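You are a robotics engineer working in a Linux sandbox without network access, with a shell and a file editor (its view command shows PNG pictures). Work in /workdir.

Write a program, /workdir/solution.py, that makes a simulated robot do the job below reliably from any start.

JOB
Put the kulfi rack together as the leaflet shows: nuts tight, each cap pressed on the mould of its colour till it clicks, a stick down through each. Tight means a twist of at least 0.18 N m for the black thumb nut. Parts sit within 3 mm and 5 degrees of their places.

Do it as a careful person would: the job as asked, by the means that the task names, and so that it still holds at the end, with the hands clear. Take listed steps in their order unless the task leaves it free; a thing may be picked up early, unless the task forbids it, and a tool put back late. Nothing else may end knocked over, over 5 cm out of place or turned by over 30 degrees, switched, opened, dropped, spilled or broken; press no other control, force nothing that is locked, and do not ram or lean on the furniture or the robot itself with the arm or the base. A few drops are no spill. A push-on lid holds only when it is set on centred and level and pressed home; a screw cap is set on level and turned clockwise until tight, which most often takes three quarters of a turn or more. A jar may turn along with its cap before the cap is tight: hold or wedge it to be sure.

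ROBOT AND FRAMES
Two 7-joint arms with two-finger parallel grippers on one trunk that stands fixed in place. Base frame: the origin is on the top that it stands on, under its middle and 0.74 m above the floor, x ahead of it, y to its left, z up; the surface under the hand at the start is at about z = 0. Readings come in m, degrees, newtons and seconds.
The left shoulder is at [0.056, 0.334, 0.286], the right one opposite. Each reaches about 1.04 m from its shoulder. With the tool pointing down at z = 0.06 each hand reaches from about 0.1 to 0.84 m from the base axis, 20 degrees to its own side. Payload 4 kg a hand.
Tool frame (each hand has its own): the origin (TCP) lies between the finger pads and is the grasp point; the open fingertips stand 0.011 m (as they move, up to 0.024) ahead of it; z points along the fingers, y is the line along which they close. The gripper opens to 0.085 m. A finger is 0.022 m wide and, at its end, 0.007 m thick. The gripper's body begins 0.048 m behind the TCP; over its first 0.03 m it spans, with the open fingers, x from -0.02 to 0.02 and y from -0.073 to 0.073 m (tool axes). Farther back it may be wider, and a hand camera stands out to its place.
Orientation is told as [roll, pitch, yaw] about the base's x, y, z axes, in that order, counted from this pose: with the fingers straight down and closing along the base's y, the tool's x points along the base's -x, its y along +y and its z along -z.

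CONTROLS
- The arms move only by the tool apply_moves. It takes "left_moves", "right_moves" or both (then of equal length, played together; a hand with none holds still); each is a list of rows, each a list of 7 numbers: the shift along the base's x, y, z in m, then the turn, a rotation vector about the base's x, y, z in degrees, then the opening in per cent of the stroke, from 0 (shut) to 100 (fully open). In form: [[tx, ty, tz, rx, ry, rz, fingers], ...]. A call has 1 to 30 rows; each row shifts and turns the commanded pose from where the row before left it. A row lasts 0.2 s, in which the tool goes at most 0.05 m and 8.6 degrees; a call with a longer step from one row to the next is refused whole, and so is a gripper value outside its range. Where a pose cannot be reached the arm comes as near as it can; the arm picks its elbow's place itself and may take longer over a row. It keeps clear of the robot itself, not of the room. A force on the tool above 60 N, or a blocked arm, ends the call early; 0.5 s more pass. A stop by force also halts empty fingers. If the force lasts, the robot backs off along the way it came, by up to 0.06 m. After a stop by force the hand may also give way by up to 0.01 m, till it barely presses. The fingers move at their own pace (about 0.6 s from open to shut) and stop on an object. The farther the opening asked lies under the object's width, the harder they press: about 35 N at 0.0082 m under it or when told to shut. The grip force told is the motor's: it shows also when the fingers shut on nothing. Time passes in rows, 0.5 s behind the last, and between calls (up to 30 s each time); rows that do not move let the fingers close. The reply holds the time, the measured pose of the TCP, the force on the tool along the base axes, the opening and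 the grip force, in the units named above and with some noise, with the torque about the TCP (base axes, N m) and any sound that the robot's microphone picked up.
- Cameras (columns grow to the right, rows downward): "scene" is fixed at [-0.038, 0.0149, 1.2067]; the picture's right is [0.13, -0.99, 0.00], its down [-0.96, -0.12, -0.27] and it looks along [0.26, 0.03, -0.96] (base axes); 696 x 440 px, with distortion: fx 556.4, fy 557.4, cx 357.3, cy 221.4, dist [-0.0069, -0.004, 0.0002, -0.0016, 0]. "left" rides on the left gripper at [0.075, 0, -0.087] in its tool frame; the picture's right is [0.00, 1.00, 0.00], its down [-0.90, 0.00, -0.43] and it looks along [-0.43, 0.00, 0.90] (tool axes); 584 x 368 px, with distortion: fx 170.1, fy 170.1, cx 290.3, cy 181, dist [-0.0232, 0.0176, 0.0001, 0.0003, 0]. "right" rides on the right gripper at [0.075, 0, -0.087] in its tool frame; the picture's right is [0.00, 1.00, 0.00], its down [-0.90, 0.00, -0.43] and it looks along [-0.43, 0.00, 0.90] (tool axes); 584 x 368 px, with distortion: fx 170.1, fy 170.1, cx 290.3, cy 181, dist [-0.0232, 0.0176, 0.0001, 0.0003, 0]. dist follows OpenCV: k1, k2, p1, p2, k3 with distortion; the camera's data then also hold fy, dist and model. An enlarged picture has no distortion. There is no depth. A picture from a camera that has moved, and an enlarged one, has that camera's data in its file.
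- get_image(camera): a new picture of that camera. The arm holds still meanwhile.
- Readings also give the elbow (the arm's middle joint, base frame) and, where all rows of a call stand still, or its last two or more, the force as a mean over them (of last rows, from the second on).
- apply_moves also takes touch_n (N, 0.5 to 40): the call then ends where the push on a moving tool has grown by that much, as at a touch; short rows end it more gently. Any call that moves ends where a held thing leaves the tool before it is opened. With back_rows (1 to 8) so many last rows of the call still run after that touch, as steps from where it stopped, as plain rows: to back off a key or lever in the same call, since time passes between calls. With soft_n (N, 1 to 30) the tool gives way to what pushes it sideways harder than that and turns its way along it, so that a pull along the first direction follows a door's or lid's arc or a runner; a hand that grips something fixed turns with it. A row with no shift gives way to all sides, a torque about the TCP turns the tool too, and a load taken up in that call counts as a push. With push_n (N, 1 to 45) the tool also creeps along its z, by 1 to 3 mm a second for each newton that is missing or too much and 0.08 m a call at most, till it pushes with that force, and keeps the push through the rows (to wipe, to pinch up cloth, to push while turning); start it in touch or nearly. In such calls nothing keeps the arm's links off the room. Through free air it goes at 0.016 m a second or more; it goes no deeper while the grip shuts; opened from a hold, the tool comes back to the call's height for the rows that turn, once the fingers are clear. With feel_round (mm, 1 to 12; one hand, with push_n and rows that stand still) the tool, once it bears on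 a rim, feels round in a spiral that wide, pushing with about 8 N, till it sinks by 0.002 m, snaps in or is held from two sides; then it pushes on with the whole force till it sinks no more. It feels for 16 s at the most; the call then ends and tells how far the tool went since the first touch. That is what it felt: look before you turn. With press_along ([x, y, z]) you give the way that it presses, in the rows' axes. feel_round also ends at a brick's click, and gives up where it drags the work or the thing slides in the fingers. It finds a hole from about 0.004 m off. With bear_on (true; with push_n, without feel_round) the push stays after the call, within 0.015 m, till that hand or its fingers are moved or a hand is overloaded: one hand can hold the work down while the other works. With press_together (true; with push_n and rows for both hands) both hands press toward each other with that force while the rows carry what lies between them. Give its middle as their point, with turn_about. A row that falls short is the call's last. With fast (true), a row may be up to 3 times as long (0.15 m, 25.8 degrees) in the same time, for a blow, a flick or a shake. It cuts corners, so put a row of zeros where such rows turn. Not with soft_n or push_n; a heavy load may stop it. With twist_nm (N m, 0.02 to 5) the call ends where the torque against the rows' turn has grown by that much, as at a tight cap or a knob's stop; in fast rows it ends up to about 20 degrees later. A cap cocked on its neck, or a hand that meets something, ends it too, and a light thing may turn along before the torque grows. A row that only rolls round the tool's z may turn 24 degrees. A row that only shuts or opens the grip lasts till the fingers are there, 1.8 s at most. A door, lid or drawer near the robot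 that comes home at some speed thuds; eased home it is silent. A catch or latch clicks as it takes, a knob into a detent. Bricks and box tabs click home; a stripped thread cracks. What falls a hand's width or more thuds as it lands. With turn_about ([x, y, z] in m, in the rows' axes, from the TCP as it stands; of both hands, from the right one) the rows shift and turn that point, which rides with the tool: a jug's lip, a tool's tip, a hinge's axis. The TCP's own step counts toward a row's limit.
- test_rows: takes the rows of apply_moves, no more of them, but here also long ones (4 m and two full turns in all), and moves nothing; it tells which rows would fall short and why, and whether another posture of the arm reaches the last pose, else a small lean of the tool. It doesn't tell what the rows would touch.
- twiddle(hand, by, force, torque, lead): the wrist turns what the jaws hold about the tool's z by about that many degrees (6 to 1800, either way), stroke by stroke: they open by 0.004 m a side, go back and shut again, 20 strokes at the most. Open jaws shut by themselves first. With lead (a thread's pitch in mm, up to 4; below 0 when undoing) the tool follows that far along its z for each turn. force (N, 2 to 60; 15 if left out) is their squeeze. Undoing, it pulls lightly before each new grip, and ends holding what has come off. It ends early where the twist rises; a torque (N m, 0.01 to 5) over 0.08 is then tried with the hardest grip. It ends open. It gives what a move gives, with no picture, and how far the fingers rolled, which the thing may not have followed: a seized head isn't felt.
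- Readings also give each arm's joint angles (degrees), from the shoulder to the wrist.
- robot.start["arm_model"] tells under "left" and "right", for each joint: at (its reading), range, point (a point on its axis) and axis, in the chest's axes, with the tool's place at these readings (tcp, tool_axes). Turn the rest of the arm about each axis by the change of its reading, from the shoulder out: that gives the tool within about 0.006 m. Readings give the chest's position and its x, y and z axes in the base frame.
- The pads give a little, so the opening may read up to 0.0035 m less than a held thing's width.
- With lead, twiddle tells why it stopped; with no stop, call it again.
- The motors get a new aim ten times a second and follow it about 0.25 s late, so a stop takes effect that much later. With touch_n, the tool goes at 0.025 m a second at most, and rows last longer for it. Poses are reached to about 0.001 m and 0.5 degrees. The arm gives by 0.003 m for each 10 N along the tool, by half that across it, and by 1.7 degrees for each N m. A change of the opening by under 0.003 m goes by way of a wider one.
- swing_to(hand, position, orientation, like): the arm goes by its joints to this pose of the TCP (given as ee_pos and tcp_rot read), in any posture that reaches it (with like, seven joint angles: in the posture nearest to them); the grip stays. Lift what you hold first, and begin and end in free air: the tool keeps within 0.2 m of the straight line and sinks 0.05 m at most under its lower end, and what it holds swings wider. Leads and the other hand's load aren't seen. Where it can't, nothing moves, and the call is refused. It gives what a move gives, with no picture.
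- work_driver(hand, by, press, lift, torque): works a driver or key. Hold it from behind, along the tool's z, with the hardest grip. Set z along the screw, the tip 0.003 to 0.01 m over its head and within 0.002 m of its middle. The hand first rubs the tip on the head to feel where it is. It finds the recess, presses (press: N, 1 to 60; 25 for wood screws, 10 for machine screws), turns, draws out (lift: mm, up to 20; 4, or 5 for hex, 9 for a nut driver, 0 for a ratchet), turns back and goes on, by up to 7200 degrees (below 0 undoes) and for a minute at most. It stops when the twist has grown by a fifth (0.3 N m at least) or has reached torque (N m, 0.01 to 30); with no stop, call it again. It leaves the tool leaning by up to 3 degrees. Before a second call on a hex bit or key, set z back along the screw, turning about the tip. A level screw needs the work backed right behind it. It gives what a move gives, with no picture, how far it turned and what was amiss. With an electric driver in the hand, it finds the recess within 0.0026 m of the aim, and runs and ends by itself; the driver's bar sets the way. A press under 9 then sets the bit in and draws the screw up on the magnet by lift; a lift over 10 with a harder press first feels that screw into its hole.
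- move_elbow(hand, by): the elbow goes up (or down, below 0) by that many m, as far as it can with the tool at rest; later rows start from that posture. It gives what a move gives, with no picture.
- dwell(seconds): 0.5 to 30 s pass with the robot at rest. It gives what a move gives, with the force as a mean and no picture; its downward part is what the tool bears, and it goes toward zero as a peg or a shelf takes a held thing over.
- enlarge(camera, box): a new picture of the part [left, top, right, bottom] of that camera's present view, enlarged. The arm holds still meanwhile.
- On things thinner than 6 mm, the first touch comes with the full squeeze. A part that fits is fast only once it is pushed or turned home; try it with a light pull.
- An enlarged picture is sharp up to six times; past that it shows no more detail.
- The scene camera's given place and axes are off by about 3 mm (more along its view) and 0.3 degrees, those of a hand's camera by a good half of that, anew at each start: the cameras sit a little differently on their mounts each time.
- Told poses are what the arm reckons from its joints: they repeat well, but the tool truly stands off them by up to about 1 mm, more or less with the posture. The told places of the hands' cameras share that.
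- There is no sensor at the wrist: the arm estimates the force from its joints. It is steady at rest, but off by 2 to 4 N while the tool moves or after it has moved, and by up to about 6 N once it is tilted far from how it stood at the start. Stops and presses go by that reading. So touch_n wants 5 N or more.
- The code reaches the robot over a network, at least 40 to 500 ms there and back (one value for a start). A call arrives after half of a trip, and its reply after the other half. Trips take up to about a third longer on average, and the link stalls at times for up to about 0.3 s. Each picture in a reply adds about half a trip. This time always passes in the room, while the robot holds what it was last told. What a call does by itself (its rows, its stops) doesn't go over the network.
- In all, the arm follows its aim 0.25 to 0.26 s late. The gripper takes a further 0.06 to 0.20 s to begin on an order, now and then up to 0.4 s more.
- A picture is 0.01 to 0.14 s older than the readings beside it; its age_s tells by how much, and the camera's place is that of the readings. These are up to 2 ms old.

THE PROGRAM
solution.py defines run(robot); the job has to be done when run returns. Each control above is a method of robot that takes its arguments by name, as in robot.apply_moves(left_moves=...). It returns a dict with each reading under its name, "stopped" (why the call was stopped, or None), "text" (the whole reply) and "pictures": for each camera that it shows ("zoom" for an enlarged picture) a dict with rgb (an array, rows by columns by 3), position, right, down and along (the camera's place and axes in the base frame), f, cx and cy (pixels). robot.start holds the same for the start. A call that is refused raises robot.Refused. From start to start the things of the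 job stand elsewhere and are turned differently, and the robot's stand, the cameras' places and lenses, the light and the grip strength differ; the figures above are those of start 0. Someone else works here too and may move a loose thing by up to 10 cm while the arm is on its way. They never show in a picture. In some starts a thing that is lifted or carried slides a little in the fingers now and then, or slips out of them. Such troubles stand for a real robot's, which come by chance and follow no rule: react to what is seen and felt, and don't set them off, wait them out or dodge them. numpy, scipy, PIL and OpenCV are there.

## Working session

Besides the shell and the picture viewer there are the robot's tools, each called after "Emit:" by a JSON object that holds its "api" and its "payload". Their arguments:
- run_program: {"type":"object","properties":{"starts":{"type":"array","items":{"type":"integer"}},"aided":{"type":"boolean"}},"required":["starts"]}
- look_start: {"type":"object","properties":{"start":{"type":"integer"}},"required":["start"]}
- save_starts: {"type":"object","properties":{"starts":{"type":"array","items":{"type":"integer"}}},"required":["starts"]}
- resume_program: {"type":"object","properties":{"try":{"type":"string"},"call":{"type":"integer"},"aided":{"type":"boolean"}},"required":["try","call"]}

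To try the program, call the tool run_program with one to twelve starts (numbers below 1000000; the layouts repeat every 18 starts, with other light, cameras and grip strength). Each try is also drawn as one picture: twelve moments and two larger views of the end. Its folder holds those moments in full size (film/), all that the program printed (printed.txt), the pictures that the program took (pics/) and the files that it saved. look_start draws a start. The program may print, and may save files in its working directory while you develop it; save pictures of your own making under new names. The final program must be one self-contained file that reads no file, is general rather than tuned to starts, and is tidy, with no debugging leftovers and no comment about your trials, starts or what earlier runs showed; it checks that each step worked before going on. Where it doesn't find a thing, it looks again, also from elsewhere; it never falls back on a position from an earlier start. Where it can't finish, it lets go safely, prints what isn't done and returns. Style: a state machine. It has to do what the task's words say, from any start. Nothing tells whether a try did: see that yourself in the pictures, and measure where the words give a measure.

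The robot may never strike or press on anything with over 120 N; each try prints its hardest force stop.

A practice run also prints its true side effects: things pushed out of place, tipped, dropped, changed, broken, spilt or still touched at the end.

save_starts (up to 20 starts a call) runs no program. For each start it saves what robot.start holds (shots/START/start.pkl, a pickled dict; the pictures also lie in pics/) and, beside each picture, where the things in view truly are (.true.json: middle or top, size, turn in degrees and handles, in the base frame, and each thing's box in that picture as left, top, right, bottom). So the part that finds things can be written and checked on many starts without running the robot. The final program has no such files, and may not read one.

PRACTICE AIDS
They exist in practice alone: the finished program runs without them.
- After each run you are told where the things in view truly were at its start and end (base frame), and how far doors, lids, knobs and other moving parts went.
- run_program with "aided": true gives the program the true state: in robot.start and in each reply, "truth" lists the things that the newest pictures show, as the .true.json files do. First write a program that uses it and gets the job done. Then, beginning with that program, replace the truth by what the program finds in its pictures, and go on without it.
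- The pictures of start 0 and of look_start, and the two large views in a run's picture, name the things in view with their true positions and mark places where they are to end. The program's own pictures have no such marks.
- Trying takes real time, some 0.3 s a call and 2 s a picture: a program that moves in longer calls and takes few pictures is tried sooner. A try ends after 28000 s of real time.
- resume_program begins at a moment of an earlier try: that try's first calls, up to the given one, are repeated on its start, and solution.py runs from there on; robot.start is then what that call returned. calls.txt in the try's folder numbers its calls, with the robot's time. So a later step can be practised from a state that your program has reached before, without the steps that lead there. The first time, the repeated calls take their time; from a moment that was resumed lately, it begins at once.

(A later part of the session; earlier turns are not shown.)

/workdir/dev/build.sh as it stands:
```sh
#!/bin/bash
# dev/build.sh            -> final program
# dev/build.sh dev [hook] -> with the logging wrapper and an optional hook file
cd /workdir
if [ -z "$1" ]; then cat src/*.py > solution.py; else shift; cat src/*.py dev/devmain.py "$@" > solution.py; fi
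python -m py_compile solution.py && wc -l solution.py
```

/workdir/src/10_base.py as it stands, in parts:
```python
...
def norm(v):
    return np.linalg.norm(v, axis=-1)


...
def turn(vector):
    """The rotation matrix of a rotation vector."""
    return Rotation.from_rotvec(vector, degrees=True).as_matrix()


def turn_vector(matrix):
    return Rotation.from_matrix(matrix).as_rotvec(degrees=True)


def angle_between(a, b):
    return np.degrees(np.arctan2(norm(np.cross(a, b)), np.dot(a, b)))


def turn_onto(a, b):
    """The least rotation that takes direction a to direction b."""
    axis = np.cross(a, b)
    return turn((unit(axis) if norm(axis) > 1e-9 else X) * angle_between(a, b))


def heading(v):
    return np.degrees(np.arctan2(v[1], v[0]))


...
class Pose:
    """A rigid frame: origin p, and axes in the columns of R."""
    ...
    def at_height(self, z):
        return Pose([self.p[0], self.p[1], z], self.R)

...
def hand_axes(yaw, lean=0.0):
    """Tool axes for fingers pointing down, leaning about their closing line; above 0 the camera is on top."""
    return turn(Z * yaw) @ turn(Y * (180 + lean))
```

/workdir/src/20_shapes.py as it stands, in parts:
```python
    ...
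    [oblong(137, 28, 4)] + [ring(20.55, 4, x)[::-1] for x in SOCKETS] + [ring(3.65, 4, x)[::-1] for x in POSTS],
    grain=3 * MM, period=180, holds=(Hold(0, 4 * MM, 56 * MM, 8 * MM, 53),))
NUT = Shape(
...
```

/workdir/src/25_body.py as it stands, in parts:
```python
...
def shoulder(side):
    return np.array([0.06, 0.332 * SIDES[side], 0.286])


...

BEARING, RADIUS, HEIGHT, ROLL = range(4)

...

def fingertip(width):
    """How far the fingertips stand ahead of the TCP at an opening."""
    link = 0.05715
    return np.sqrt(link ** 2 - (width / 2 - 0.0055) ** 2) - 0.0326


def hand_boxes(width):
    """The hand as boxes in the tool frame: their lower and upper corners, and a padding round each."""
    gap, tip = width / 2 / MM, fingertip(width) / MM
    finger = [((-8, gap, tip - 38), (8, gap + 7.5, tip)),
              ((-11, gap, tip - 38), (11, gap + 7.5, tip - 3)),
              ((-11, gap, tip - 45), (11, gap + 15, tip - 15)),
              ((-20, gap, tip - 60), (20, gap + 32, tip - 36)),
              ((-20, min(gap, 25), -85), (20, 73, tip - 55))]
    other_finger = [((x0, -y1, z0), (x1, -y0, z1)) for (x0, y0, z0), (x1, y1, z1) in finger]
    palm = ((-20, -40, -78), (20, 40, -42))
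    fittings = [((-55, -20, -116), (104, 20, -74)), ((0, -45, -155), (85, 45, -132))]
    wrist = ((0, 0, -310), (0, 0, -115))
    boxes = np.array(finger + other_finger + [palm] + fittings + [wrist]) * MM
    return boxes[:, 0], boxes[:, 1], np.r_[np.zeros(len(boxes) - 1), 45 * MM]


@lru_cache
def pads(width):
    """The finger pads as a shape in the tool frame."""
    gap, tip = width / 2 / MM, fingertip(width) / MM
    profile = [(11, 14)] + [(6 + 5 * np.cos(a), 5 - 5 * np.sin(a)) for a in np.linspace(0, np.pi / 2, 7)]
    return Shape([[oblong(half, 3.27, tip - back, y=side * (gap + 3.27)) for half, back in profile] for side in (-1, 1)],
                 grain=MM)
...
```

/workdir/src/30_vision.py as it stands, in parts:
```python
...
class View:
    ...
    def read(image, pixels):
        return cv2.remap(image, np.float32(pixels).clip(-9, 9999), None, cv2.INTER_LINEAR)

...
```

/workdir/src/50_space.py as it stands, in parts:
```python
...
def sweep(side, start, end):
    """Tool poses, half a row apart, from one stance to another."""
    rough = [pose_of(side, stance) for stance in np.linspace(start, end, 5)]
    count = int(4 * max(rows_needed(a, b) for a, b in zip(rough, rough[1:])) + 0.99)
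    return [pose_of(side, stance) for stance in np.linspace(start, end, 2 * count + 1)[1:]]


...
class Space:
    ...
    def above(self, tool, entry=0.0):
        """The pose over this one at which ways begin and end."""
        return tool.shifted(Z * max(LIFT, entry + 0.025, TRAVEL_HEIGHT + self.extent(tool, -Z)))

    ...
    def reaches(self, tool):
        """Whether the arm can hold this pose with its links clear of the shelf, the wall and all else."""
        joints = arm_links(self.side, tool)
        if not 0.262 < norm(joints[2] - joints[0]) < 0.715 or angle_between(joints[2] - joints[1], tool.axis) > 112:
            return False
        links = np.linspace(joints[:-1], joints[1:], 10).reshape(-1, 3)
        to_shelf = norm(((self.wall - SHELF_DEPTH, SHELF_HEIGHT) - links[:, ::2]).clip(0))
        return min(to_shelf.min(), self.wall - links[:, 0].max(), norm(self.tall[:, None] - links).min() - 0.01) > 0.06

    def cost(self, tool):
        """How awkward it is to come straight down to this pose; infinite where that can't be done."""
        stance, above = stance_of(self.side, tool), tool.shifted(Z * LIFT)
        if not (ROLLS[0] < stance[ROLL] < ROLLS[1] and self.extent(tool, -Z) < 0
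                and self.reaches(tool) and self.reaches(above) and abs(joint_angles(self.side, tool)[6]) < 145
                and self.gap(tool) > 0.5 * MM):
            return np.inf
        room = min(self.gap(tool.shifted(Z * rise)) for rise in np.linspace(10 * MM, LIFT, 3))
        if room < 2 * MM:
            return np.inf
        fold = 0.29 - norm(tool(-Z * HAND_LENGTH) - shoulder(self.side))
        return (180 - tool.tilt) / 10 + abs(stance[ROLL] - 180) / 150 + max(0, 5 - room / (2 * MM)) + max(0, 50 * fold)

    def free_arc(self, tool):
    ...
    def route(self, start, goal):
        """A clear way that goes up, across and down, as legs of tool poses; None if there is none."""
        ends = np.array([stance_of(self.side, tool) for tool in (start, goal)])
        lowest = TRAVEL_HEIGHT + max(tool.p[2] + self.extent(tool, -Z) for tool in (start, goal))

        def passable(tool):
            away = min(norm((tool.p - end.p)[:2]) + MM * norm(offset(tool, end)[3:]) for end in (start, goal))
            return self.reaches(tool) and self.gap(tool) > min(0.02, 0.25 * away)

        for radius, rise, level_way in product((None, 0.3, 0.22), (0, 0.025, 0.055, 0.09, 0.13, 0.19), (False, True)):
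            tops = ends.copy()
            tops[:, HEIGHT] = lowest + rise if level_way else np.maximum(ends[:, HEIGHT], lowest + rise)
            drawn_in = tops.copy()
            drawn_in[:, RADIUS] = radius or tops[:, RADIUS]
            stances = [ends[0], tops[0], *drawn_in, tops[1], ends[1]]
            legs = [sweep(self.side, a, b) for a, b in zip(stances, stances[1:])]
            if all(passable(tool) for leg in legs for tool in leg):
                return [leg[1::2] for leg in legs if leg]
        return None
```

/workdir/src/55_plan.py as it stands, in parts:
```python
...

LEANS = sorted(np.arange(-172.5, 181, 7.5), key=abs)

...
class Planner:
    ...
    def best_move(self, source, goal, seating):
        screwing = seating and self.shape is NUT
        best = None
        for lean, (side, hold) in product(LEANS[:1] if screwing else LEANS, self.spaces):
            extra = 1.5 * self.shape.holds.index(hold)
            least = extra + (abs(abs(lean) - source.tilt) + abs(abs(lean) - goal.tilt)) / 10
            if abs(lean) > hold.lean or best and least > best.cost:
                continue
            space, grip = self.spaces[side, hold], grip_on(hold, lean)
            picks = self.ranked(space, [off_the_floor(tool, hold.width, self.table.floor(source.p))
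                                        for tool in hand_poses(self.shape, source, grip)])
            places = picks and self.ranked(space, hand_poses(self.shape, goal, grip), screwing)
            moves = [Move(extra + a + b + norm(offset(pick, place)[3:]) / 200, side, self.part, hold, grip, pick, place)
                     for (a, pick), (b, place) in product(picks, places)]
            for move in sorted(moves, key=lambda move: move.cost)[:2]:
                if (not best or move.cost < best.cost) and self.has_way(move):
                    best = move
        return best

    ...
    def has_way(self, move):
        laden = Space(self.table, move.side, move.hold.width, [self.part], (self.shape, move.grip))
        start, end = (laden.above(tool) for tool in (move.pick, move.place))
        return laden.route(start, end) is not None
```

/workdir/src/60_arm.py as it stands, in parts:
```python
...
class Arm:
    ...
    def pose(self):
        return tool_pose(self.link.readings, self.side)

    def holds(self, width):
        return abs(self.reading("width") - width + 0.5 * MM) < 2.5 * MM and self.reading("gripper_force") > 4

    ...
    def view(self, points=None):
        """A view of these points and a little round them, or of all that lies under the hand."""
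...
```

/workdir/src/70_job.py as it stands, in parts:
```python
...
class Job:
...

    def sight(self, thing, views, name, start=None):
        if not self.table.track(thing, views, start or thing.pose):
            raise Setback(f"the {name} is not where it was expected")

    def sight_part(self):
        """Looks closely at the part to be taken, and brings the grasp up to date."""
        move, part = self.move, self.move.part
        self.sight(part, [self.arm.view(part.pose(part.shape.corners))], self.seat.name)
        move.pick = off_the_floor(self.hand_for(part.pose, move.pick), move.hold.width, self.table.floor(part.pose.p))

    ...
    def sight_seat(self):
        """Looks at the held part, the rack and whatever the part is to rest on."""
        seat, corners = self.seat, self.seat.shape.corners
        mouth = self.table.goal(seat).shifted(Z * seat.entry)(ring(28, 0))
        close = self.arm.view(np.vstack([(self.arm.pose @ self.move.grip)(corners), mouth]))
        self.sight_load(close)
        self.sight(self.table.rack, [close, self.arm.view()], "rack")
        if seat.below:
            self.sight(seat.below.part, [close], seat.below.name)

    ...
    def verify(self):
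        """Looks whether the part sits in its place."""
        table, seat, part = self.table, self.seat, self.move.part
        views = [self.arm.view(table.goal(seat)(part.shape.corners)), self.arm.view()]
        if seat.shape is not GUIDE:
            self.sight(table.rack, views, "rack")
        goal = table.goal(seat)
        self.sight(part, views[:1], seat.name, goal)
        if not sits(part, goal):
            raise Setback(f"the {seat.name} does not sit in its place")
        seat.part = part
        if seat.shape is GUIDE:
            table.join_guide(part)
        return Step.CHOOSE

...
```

```bash
cd /workdir; cat > dev/ed.py <<'E'
def sub(f,a,b,n=1):
    f='/workdir/'+(f if '/' in f else [p for p in __import__('glob').glob('src/'+f+'*',root_dir='/workdir')][0])
    s=open(f).read(); assert s.count(a)>=1,(f,a); assert n==0 or s.count(a)==n,(f,a,s.count(a)); open(f,'w').write(s.replace(a,b))
def between(f,a,b,new):
    f='/workdir/'+(f if '/' in f else [p for p in __import__('glob').glob('src/'+f+'*',root_dir='/workdir')][0])
    s=open(f).read(); i=s.index(a); j=s.index(b,i+1) if b else len(s); open(f,'w').write(s[:i]+new+s[j:])
E
export OMP_NUM_THREADS=1 OPENBLAS_NUM_THREADS=1; python - <<'E'
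exec(open('dev/ed.py').read())
sub('25','(20, 73, tip - 55))]','(20, max(68.5, gap + 31), tip - 55))]')
sub('55','np.arange(-172.5, 181, 7.5)','range(-175, 181, 5)')
sub('55','''            extra = 1.5 * self.shape.holds.index(hold)
''','''            # A hand that leans with its camera on top sees little of a large part.
            extra = 1.5 * self.shape.holds.index(hold) + max(0, lean) * self.shape.radius
''')
sub('20','56 * MM, 8 * MM, 53)','56 * MM, 8 * MM, 35)')
sub('70','[close, self.arm.view()], "rack")','[close, self.view_of(self.table.rack)], "rack")')
sub('70','[self.arm.view(part.pose(part.shape.corners))]','[self.view_of(part)]')
sub('70','(part.shape.corners)), self.arm.view()]','(part.shape.corners)), self.view_of(table.rack)]')
sub('70','''    def sight(self, thing''','''    def view_of(self, thing):
        return self.arm.view(thing.pose(thing.shape.skin))

    def sight(self, thing''')
E
(timeout 550 python dev/p1.py 0 1 2 3 4 5 6 7 8 > /tmp/a.txt 2>&1 &) ; timeout 550 python dev/p1.py 9 10 11 12 13 14 15 16 17; sleep 15; cat /tmp/a.txt
```

```text
9 18s G:l5/4 N:l0/3a270 N:r0/13a120 M:l0/1 M:r15/4NOWAY M:r0/0 M:l0/0 C:l0/0 C:r10/3NOWAY C:r0/0 C:l0/0 S:l0/0 S:l0/0 S:r0/0 S:r0/0
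10 12s G:r5/6 N:r15/3>r0/2a270 N:r0/3a270 M:r0/0 M:r0/0 M:l0/0 M:r0/0 C:l0/0 C:l0/0 C:l5/2 C:r10/3 S:r0/0 S:r0/0 S:r0/0 S:r0/0
11 35s G:l25/11NOWAY N:r5/5>l0/2a270 N:r40/9>l0/2a270 M:r10/2 M:r0/0 M:l15/5 M:l0/0 C:r0/0 C:r10/4NOWAY C:r0/0NOWAY C:l0/0 S:l5/1 S:r5/2 S:r5/1 S:r0/1
12 20s G:l5/5 N:l0/3a270 N:l10/2NOWAY>r0/2a270 M:r15/4 M:l0/1 M:r0/0 M:l0/0 C:r0/0 C:l0/0 C:l0/1 C:r0/0NOWAY S:l0/0 S:r0/0 S:r0/0 S:r0/0
13 15s G:r5/6 N:l0/3a270 N:r0/3a270 M:l0/0 M:l0/0 M:l0/0 M:r0/0 C:r5/2 C:l0/0 C:l0/0 C:r5/2NOWAY S:r0/0 S:r0/0 S:r0/0 S:r0/0
14 14s G:r5/6 N:r0/3a270 N:r0/3a270 M:r0/0 M:l0/0 M:r5/2 M:l0/0 C:r0/0 C:l5/1NOWAY C:r10/2 C:r10/3 S:r0/0 S:r0/0 S:r0/0 S:r0/0
15 34s G:l10/6NOWAY N:r10/3>r0/2a270 N:l25/6NOWAY>r0/2a270 M:r0/0 M:l0/1 M:r0/0 M:l0/0 C:r25/6NOWAY C:l15/4NOWAY C:r25/6NOWAY C:l0/0 S:l0/0 S:r0/0 S:r0/0 S:r0/0
16 14s G:r10/6 N:l20/5NOWAY>r0/2a270 N:r0/1>l0/3a270 M:r0/0 M:r0/0 M:l10/3 M:l0/1 C:r0/0 C:l0/0 C:r0/0 C:l5/2 S:r0/0 S:r0/0 S:r0/0 S:r0/0
17 10s G:r10/7 N:r0/6a270 N:r0/3a270 M:l0/0 M:r0/1 M:r5/2NOWAY M:l0/0 C:r25/6NOWAY C:l0/0 C:r0/0 C:l0/0 S:r0/0 S:r0/0 S:r0/0 S:r0/0
0 42s G:l5/4 N:r30/9>l0/3a270 N:r0/3a270 M:l0/0 M:r0/0 M:r0/0 M:l15/4 C:l15/4 C:r0/0 C:r0/0NOWAY C:r10/3NOWAY S:l0/0 S:r0/0 S:r0/0 S:r0/0
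1 16s G:l0/3 N:l0/7a270 N:r0/3a270 M:l0/1 M:l35/7 M:r0/0 M:r5/2NOWAY C:r0/0 C:l10/2 C:l0/0 C:l0/0 S:r0/0 S:l0/0 S:l0/0 S:l0/0
2 32s G:l15/8NOWAY N:r0/3a270 N:r0/3a270 M:r0/0 M:r0/0 M:l0/0 M:r10/2NOWAY C:r20/5NOWAY C:r0/0 C:l15/3 C:r15/4 S:l0/0 S:r0/0 S:r0/0 S:r0/0
3 15s G:r0/3 N:l0/4a270 N:l0/3a270 M:l30/7 M:l0/1 M:r5/1NOWAY M:l5/2 C:l0/1 C:r0/0NOWAY C:l0/0 C:l0/1 S:l0/0 S:r0/0 S:r0/0 S:r0/0
4 46s G:l20/9 N:r0/7a195 N:NONE[ 0.304 -0.643]->[ 0.1468 -0.25  ] M:r0/0NOWAY M:r0/1 M:l5/1 M:l10/3 C:r10/3 C:l0/0 C:l15/4 C:l5/1 S:r0/0 S:r0/0 S:r5/2 S:r10/4
```

```bash
cd /workdir; cat /tmp/a.txt | tail -4; pkill -f dev/p1.py; export OMP_NUM_THREADS=1 OPENBLAS_NUM_THREADS=1; python - <<'E'
exec(open('dev/ed.py').read())
between('25','BEARING, RADIUS','def fingertip','''WRIST_X, WRIST_Y, HEIGHT, ROLL = range(4)


def stance_of(side, tool):
    """A tool pose as the arm takes it: the wrist's x and y, the tool's height, and its roll and tilt on the arm."""
    wrist = tool(-Z * HAND_LENGTH)
    R = turn(-Z * heading(wrist - shoulder(side))) @ tool.R
    tilt = turn_onto(-Z, R[:, 2])
    return np.r_[wrist[:2], tool.p[2], Pose(R=tilt.T @ R).yaw % 360, turn_vector(tilt)]


def pose_of(side, stance):
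    R = turn(Z * heading(stance[:3] - shoulder(side))) @ turn(stance[4:]) @ hand_axes(stance[ROLL])
    return Pose(stance[:3] + R[:, 2] * HAND_LENGTH, R).at_height(stance[HEIGHT])


def rest_pose(side):
    return pose_of(side, np.array([0.22, 0.68 * SIDES[side], 0.25, 180, 0, 0, 0]))


''')
sub('50','''        for radius, rise, level_way in product((None, 0.3, 0.22), (0, 0.025, 0.055, 0.09, 0.13, 0.19), (False, True)):''','''        lanes, rises = (None, 0.3, 0.25, 0.36), (0, 0.025, 0.055, 0.09, 0.13, 0.19)
        for lane, rise, level_way in product(lanes, rises, (False, True)):''')
sub('50','''            drawn_in = tops.copy()
            drawn_in[:, RADIUS] = radius or tops[:, RADIUS]
            stances = [ends[0], tops[0], *drawn_in, tops[1], ends[1]]
            legs = [sweep(self.side, a, b) for a, b in zip(stances, stances[1:])]
            if all(passable(tool) for leg in legs for tool in leg):
                return [leg[1::2] for leg in legs if leg]
''','''            in_lane = tops.copy()
            in_lane[:, WRIST_X] = lane or tops[:, WRIST_X]
            stances = [tuple(stance) for stance in (ends[0], tops[0], *in_lane, tops[1], ends[1])]
            if all(leg(*stances[k:k + 2]) is not None for k in (0, 4, 1, 3, 2)):
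                return [leg(a, b) for a, b in zip(stances, stances[1:]) if leg(a, b)]
''')
sub('50','''        lanes, rises =''','''        @lru_cache
        def leg(a, b):
            tools = sweep(self.side, a, b)
            return tools[1::2] if all(map(passable, tools[2::5] + tools)) else None

        lanes, rises =''')
sub('50','''        if not 0.262 < norm(joints[2] - joints[0]) < 0.715 or angle_between(joints[2] - joints[1], tool.axis) > 112:
''','''        span, bend = joints[2] - joints[0], angle_between(joints[2] - joints[1], tool.axis)
        if not (0.262 < norm(span) < 0.715 and norm(span[:2]) > 0.17 and bend < 112):
''')
sub('55','''        return laden.route(start, end) is not None
''','''        empty = self.spaces[move.side, move.hold]
        return None not in (laden.route(start, end), empty.route(rest_pose(move.side), empty.above(move.pick)))
''')
sub('50','''        fold = 0.29 - norm(tool(-Z * HAND_LENGTH) - shoulder(self.side))
        return (180 - tool.tilt) / 10 + abs(stance[ROLL] - 180) / 150 + max(0, 5 - room / (2 * MM)) + max(0, 50 * fold)
''','''        strain = np.interp(norm(tool(-Z * HAND_LENGTH) - shoulder(self.side)), (0.26, 0.29, 0.5, 0.72), (1.5, 0, 0, 2))
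        return (180 - tool.tilt) / 10 + abs(stance[ROLL] - 180) / 150 + max(0, 5 - room / (2 * MM)) + strain
''')
E
timeout 550 python dev/p1.py 0 1 2 3 4 5 6 7 8 > /tmp/a.txt 2>&1 & timeout 550 python dev/p1.py 9 10 11 12 13 14 15 16 17; wait; cat /tmp/a.txt
```

```text
2 32s G:l15/8NOWAY N:r0/3a270 N:r0/3a270 M:r0/0 M:r0/0 M:l0/0 M:r10/2NOWAY C:r20/5NOWAY C:r0/0 C:l15/3 C:r15/4 S:l0/0 S:r0/0 S:r0/0 S:r0/0
3 15s G:r0/3 N:l0/4a270 N:l0/3a270 M:l30/7 M:l0/1 M:r5/1NOWAY M:l5/2 C:l0/1 C:r0/0NOWAY C:l0/0 C:l0/1 S:l0/0 S:r0/0 S:r0/0 S:r0/0
4 46s G:l20/9 N:r0/7a195 N:NONE[ 0.304 -0.643]->[ 0.1468 -0.25  ] M:r0/0NOWAY M:r0/1 M:l5/1 M:l10/3 C:r10/3 C:l0/0 C:l15/4 C:l5/1 S:r0/0 S:r0/0 S:r5/2 S:r10/4
5 38s G:l5/5 N:l0/3a270 N:r20/5>l0/3a270 M:NONE[0.496 0.239]->[0.4   0.079] M:r10/2NOWAY M:l0/0 M:l10/3 C:l0/0 C:r5/2NOWAY C:l0/0 C:r0/0 S:l0/0 S:l0/0 S:r0/0 S:r0/0
9 11s G:l5/6 N:r0/3a270 N:r0/13a120 M:l0/1 M:l25/6 M:r0/0 M:l0/1 C:l0/0 C:r10/4 C:r0/1 C:r0/0 S:r0/0 S:r0/0 S:r0/0 S:r0/0
10 15s G:r5/6 N:r15/3>r0/2a270 N:r0/3a270 M:r0/0 M:r0/0 M:l0/1 M:l0/2 C:l0/0 C:l0/2 C:r15/3 C:r10/4 S:r0/0 S:r0/0 S:r0/0 S:r0/0
11 31s G:l25/13 N:r10/5>l0/2a270 N:NONE[ 0.032 -0.402]->[ 0.2775 -0.2608] M:r10/2 M:l0/0 M:r20/5 M:l0/1 C:r0/0 C:l30/7 C:r0/1 C:r0/1 S:r5/2 S:r5/2 S:r5/1 S:r0/1
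12 13s G:l5/6 N:l0/3a270 N:l10/4>r0/2a270 M:r15/5 M:l0/1 M:r0/2 M:r0/0 C:l5/1 C:l0/0 C:l0/1 C:r0/1 S:r0/0 S:r0/0 S:r0/0 S:r0/0
13 10s G:r5/6 N:l0/4a270 N:r0/3a270 M:l0/0 M:l0/1 M:r0/1 M:r0/2 C:r5/2 C:r0/0 C:r0/0 C:r5/3 S:r0/0 S:r0/0 S:r0/0 S:r0/0
14 11s G:r5/6 N:r0/3a270 N:r0/3a270 M:l0/0 M:l0/1 M:r5/3 M:r0/1 C:r0/0 C:l5/2 C:r10/2 C:r10/4 S:r0/0 S:r0/0 S:r0/0 S:r0/0
15 19s G:l15/10 N:r10/3>l0/3a270 N:l25/8>r0/3a270 M:r0/1 M:l0/1 M:l0/1 M:l0/1 C:r25/6 C:l15/4 C:l30/8 C:r0/0 S:r0/0 S:r0/0 S:r0/0 S:r0/0
16 15s G:r10/6 N:l20/6>r0/2a270 N:r0/1>l0/3a270 M:l0/1 M:r5/3 M:l10/3 M:l0/1 C:l5/2 C:l0/0 C:r0/0 C:l5/2 S:r0/0 S:r0/0 S:r0/0 S:r0/0
17 10s G:r10/7 N:r0/6a270 N:r0/3a270 M:l0/0 M:r0/2 M:r5/2 M:l0/2 C:r25/6 C:r0/0 C:r0/1 C:r0/1 S:r0/0 S:r0/0 S:r0/0 S:r0/0
0 18s G:l5/6 N:l5/3>l0/3a270 N:r0/3a270 M:l0/0 M:r0/2 M:l0/0 M:l15/4 C:l15/4 C:r0/0 C:r0/0 C:r10/4 S:r0/0 S:r0/0 S:r0/0 S:r0/0
1 15s G:l0/4 N:r0/8a270 N:r0/3a270 M:l0/1 M:l35/8 M:l0/1 M:r5/3 C:r0/2 C:l10/2 C:l0/1 C:l0/0 S:l0/1 S:r0/1 S:r0/0 S:r0/0
2 21s G:l15/9 N:r0/3a270 N:r0/3a270 M:l0/0 M:l0/0 M:r0/0 M:r10/3 C:r20/5 C:r0/1 C:l15/4 C:l20/6 S:r0/0 S:r0/0 S:r0/0 S:r0/0
3 14s G:l0/3 N:l0/5a270 N:l0/4a270 M:l30/7 M:l0/1 M:r10/3 M:l5/2 C:l0/1 C:r5/4 C:l0/0 C:l0/1 S:l0/0 S:l0/0 S:l0/0 S:l0/0
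4 23s G:r20/8 N:r0/7a195 N:NONE[ 0.304 -0.643]->[ 0.1468 -0.25  ] M:r0/0 M:l0/1 M:l5/2 M:l10/4 C:l10/3 C:r0/0 C:l15/4 C:l5/2 S:r0/0 S:r0/0 S:r5/2 S:r10/4
5 29s G:l5/7 N:l0/3a270 N:r20/6>l0/3a270 M:NONE[0.496 0.239]->[0.4   0.079] M:r10/3 M:r0/0 M:l10/3 C:l0/0 C:r10/5 C:l0/0 C:r0/0 S:r0/1 S:r0/0 S:r0/0 S:r0/0
6 22s G:NONE[ 0.173 -0.391]->[ 0.276 -0.076] N:r5/8>l0/2a270 N:r0/4a270 M:r30/7 M:l0/0 M:r0/2 M:l0/1 C:l5/1 C:l0/0 C:l0/2 C:r0/1 S:l0/2 S:r5/2 S:r5/2 S:r5/2
7 14s G:r5/6 N:l5/3>l0/3a270 N:r0/3a270 M:l0/0 M:r10/3 M:l0/1 M:r0/0 C:r0/1 C:l0/1 C:r0/2 C:r5/3 S:r0/0 S:r0/0 S:r0/0 S:r0/0
8 11s G:r5/6 N:r0/3a270 N:r0/3a270 M:l0/0 M:l0/0 M:r0/0 M:l0/1 C:r0/1 C:r0/0 C:r10/5 C:r15/4 S:r0/0 S:r0/0 S:r0/0 S:r0/0
```

```bash
cd /workdir; dev/build.sh dev
```

```text
1612 solution.py
```

Emit:
{"api": "run_program", "payload": {"starts": [8,14], "aided": true}}

```text
start 8: the program ran to its end; ended at 776 s after 409 calls; force stops 0; side effects: mould cap orange is still touched; picture: runs/018_start8/film.png
truly, at the start (base frame, m): kulfi rack base middle [0.359, -0.12, 0.031], turned -91.0 degrees; holed guide middle [0.272, -0.46, 0.022], turned -87.0 degrees; pink kulfi mould middle [0.456, 0.274, 0.035], turned 119.0 degrees; bamboo stick middle [0.341, -0.346, 0.069], turned -87.0 degrees; green kulfi mould middle [0.413, 0.086, 0.039], turned 31.0 degrees; bamboo stick middle [0.345, -0.386, 0.069], turned -87.0 degrees; orange kulfi mould middle [0.241, -0.107, 0.035], turned 67.0 degrees; bamboo stick middle [0.348, -0.427, 0.069], turned -87.0 degrees; blue kulfi mould middle [0.47, 0.19, 0.035], turned -15.0 degrees; bamboo stick middle [0.35, -0.467, 0.069], turned -87.0 degrees; black thumb nut middle [0.572, -0.523, 0.009], turned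 -95.0 degrees; black thumb nut middle [0.422, -0.522, 0.013], turned -154.0 degrees; pink mould cap middle [0.292, 0.22, 0.016], turned -90.0 degrees; green mould cap middle [0.295, 0.129, 0.016], turned 113.0 degrees; orange mould cap middle [0.196, 0.38, 0.012], turned 169.0 degrees; blue mould cap middle [0.107, 0.216, 0.012], turned 38.0 degrees
truly, at the end (base frame, m): kulfi rack base middle [0.359, -0.118, 0.031], turned -92.0 degrees; holed guide middle [0.359, -0.118, 0.051], turned -92.0 degrees; pink kulfi mould middle [0.361, -0.032, 0.043], turned 85.0 degrees; bamboo stick middle [0.341, -0.346, 0.069], turned -87.0 degrees; green kulfi mould middle [0.359, -0.09, 0.043], turned 23.0 degrees; bamboo stick middle [0.344, -0.386, 0.069], turned -87.0 degrees; orange kulfi mould middle [0.219, -0.68, 0.184], turned -14.0 degrees; bamboo stick middle [0.348, -0.427, 0.069], turned -87.0 degrees; blue kulfi mould middle [0.356, -0.206, 0.043], turned -51.0 degrees; bamboo stick middle [0.35, -0.467, 0.069], turned -87.0 degrees; black thumb nut middle [0.355, -0.243, 0.062], turned 38.0 degrees; black thumb nut middle [0.363, 0.007, 0.062], turned 95.0 degrees; pink mould cap middle [0.361, -0.032, 0.082], turned -104.0 degrees; green mould cap middle [0.36, -0.09, 0.082], turned 104.0 degrees; orange mould cap middle [0.22, -0.681, 0.223], turned 45.0 degrees; blue mould cap middle [0.107, 0.216, 0.012], turned 38.0 degrees
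[258s #118] reach: the second nut is not where it was expected
[716s #372] verify: the orange cap does not sit in its place
[742s #390] aim: the orange mould is not where it was expected
[750s #395] aim: the orange mould is not where it was expected
[758s #400] aim: the orange mould is not where it was expected
[761s #402] carry: the right arm has no clear way
[767s #404] carry: the right arm has no clear way
[769s #406] carry: the right arm has no clear way
Not done: orange cap, blue cap, stick in the pink cap, stick in the green cap, stick in the orange cap, stick in the blue cap
t 776.3 calls 409 cpu 69

start 14: the program ran to its end; ended at 806 s after 534 calls; force stops 0; side effects: none; picture: runs/018_start14/film.png
truly, at the start (base frame, m): kulfi rack base middle [0.398, -0.144, 0.031], turned -89.0 degrees; holed guide middle [0.275, -0.45, 0.022], turned -90.0 degrees; pink kulfi mould middle [0.295, 0.168, 0.039], turned 140.0 degrees; bamboo stick middle [0.349, -0.34, 0.069], turned -90.0 degrees; green kulfi mould middle [0.396, 0.387, 0.035], turned 164.0 degrees; bamboo stick middle [0.349, -0.38, 0.069], turned -90.0 degrees; orange kulfi mould middle [0.141, 0.214, 0.035], turned 112.0 degrees; bamboo stick middle [0.35, -0.42, 0.069], turned -90.0 degrees; blue kulfi mould middle [0.378, 0.151, 0.039], turned -74.0 degrees; bamboo stick middle [0.349, -0.46, 0.069], turned -90.0 degrees; black thumb nut middle [0.499, -0.493, 0.009], turned 158.0 degrees; black thumb nut middle [0.483, -0.383, 0.009], turned -75.0 degrees; pink mould cap middle [0.285, -0.092, 0.012], turned -122.0 degrees; green mould cap middle [0.168, -0.239, 0.012], turned -127.0 degrees; orange mould cap middle [0.098, 0.117, 0.012], turned -144.0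 degrees; blue mould cap middle [0.272, 0.393, 0.012], turned -104.0 degrees
truly, at the end (base frame, m): kulfi rack base middle [0.399, -0.142, 0.031], turned -89.0 degrees; holed guide middle [0.399, -0.141, 0.051], turned -89.0 degrees; pink kulfi mould middle [0.396, -0.055, 0.043], turned 141.0 degrees; bamboo stick middle [0.349, -0.34, 0.069], turned -90.0 degrees; green kulfi mould middle [0.399, -0.113, 0.043], turned 91.0 degrees; bamboo stick middle [0.349, -0.38, 0.069], turned -90.0 degrees; orange kulfi mould middle [0.4, -0.171, 0.043], turned 140.0 degrees; bamboo stick middle [0.351, -0.42, 0.069], turned -90.0 degrees; blue kulfi mould middle [0.4, -0.228, 0.043], turned -58.0 degrees; bamboo stick middle [0.349, -0.46, 0.069], turned -90.0 degrees; black thumb nut middle [0.401, -0.267, 0.062], turned -94.0 degrees; black thumb nut middle [0.396, -0.017, 0.062], turned 88.0 degrees; pink mould cap middle [0.396, -0.055, 0.082], turned -119.0 degrees; green mould cap middle [0.399, -0.113, 0.082], turned -125.0 degrees; orange mould cap middle [0.4, -0.171, 0.082], turned -141.0 degrees; blue mould cap middle [0.401, -0.228, 0.082], turned -130.0 degrees
cover: the right arm fell short
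[730s #436] recover: the right arm fell short
[731s #438] recover: the right arm fell short
[733s #440] recover: the right arm fell short
[734s #442] recover: the right arm fell short
[736s #444] recover: the right arm fell short
[738s #446] recover: the right arm fell short
[740s #448] recover: the right arm fell short
[741s #450] recover: the right arm fell short
[743s #452] recover: the right arm fell short
[744s #454] recover: the right arm fell short
[746s #456] recover: the right arm fell short
[747s #458] recover: the right arm fell short
[749s #460] recover: the right arm fell short
[750s #462] recover: the right arm fell short
[752s #464] recover: the right arm fell short
[754s #466] recover: the right arm fell short
[755s #468] recover: the right arm fell short
[757s #470] recover: the right arm fell short
[758s #472] recover: the right arm fell short
[760s #474] recover: the right arm fell short
[761s #476] recover: the right arm fell short
[763s #478] recover: the right arm fell short
[764s #480] recover: the right arm fell short
[766s #482] recover: the right arm fell short
[768s #484] recover: the right arm fell short
[769s #486] recover: the right arm fell short
[770s #488] recover: the right arm fell short
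[772s #490] recover: the right arm fell short
[774s #492] recover: the right arm fell short
[775s #494] recover: the right arm fell short
[777s #496] recover: the right arm fell short
[778s #498] recover: the right arm fell short
[780s #500] recover: the right arm fell short
[782s #502] recover: the right arm fell short
[783s #504] recover: the right arm fell short
[785s #506] recover: the right arm fell short
[786s #508] recover: the right arm fell short
[788s #510] recover: the right arm fell short
[789s #512] recover: the right arm fell short
[791s #514] recover: the right arm fell short
[792s #516] recover: the right arm fell short
[794s #518] recover: the right arm fell short
[796s #520] recover: the right arm fell short
[797s #522] recover: the right arm fell short
[798s #524] recover: the right arm fell short
[800s #526] recover: the right arm fell short
[802s #528] recover: the right arm fell short
[803s #530] recover: the right arm fell short
[805s #532] recover: the right arm fell short
[806s #534] recover: the right arm fell short
finish: the right arm has no clear way
Not done: stick in the pink cap, stick in the green cap, stick in the orange cap, stick in the blue cap
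t 806.2 calls 534 cpu 52
```

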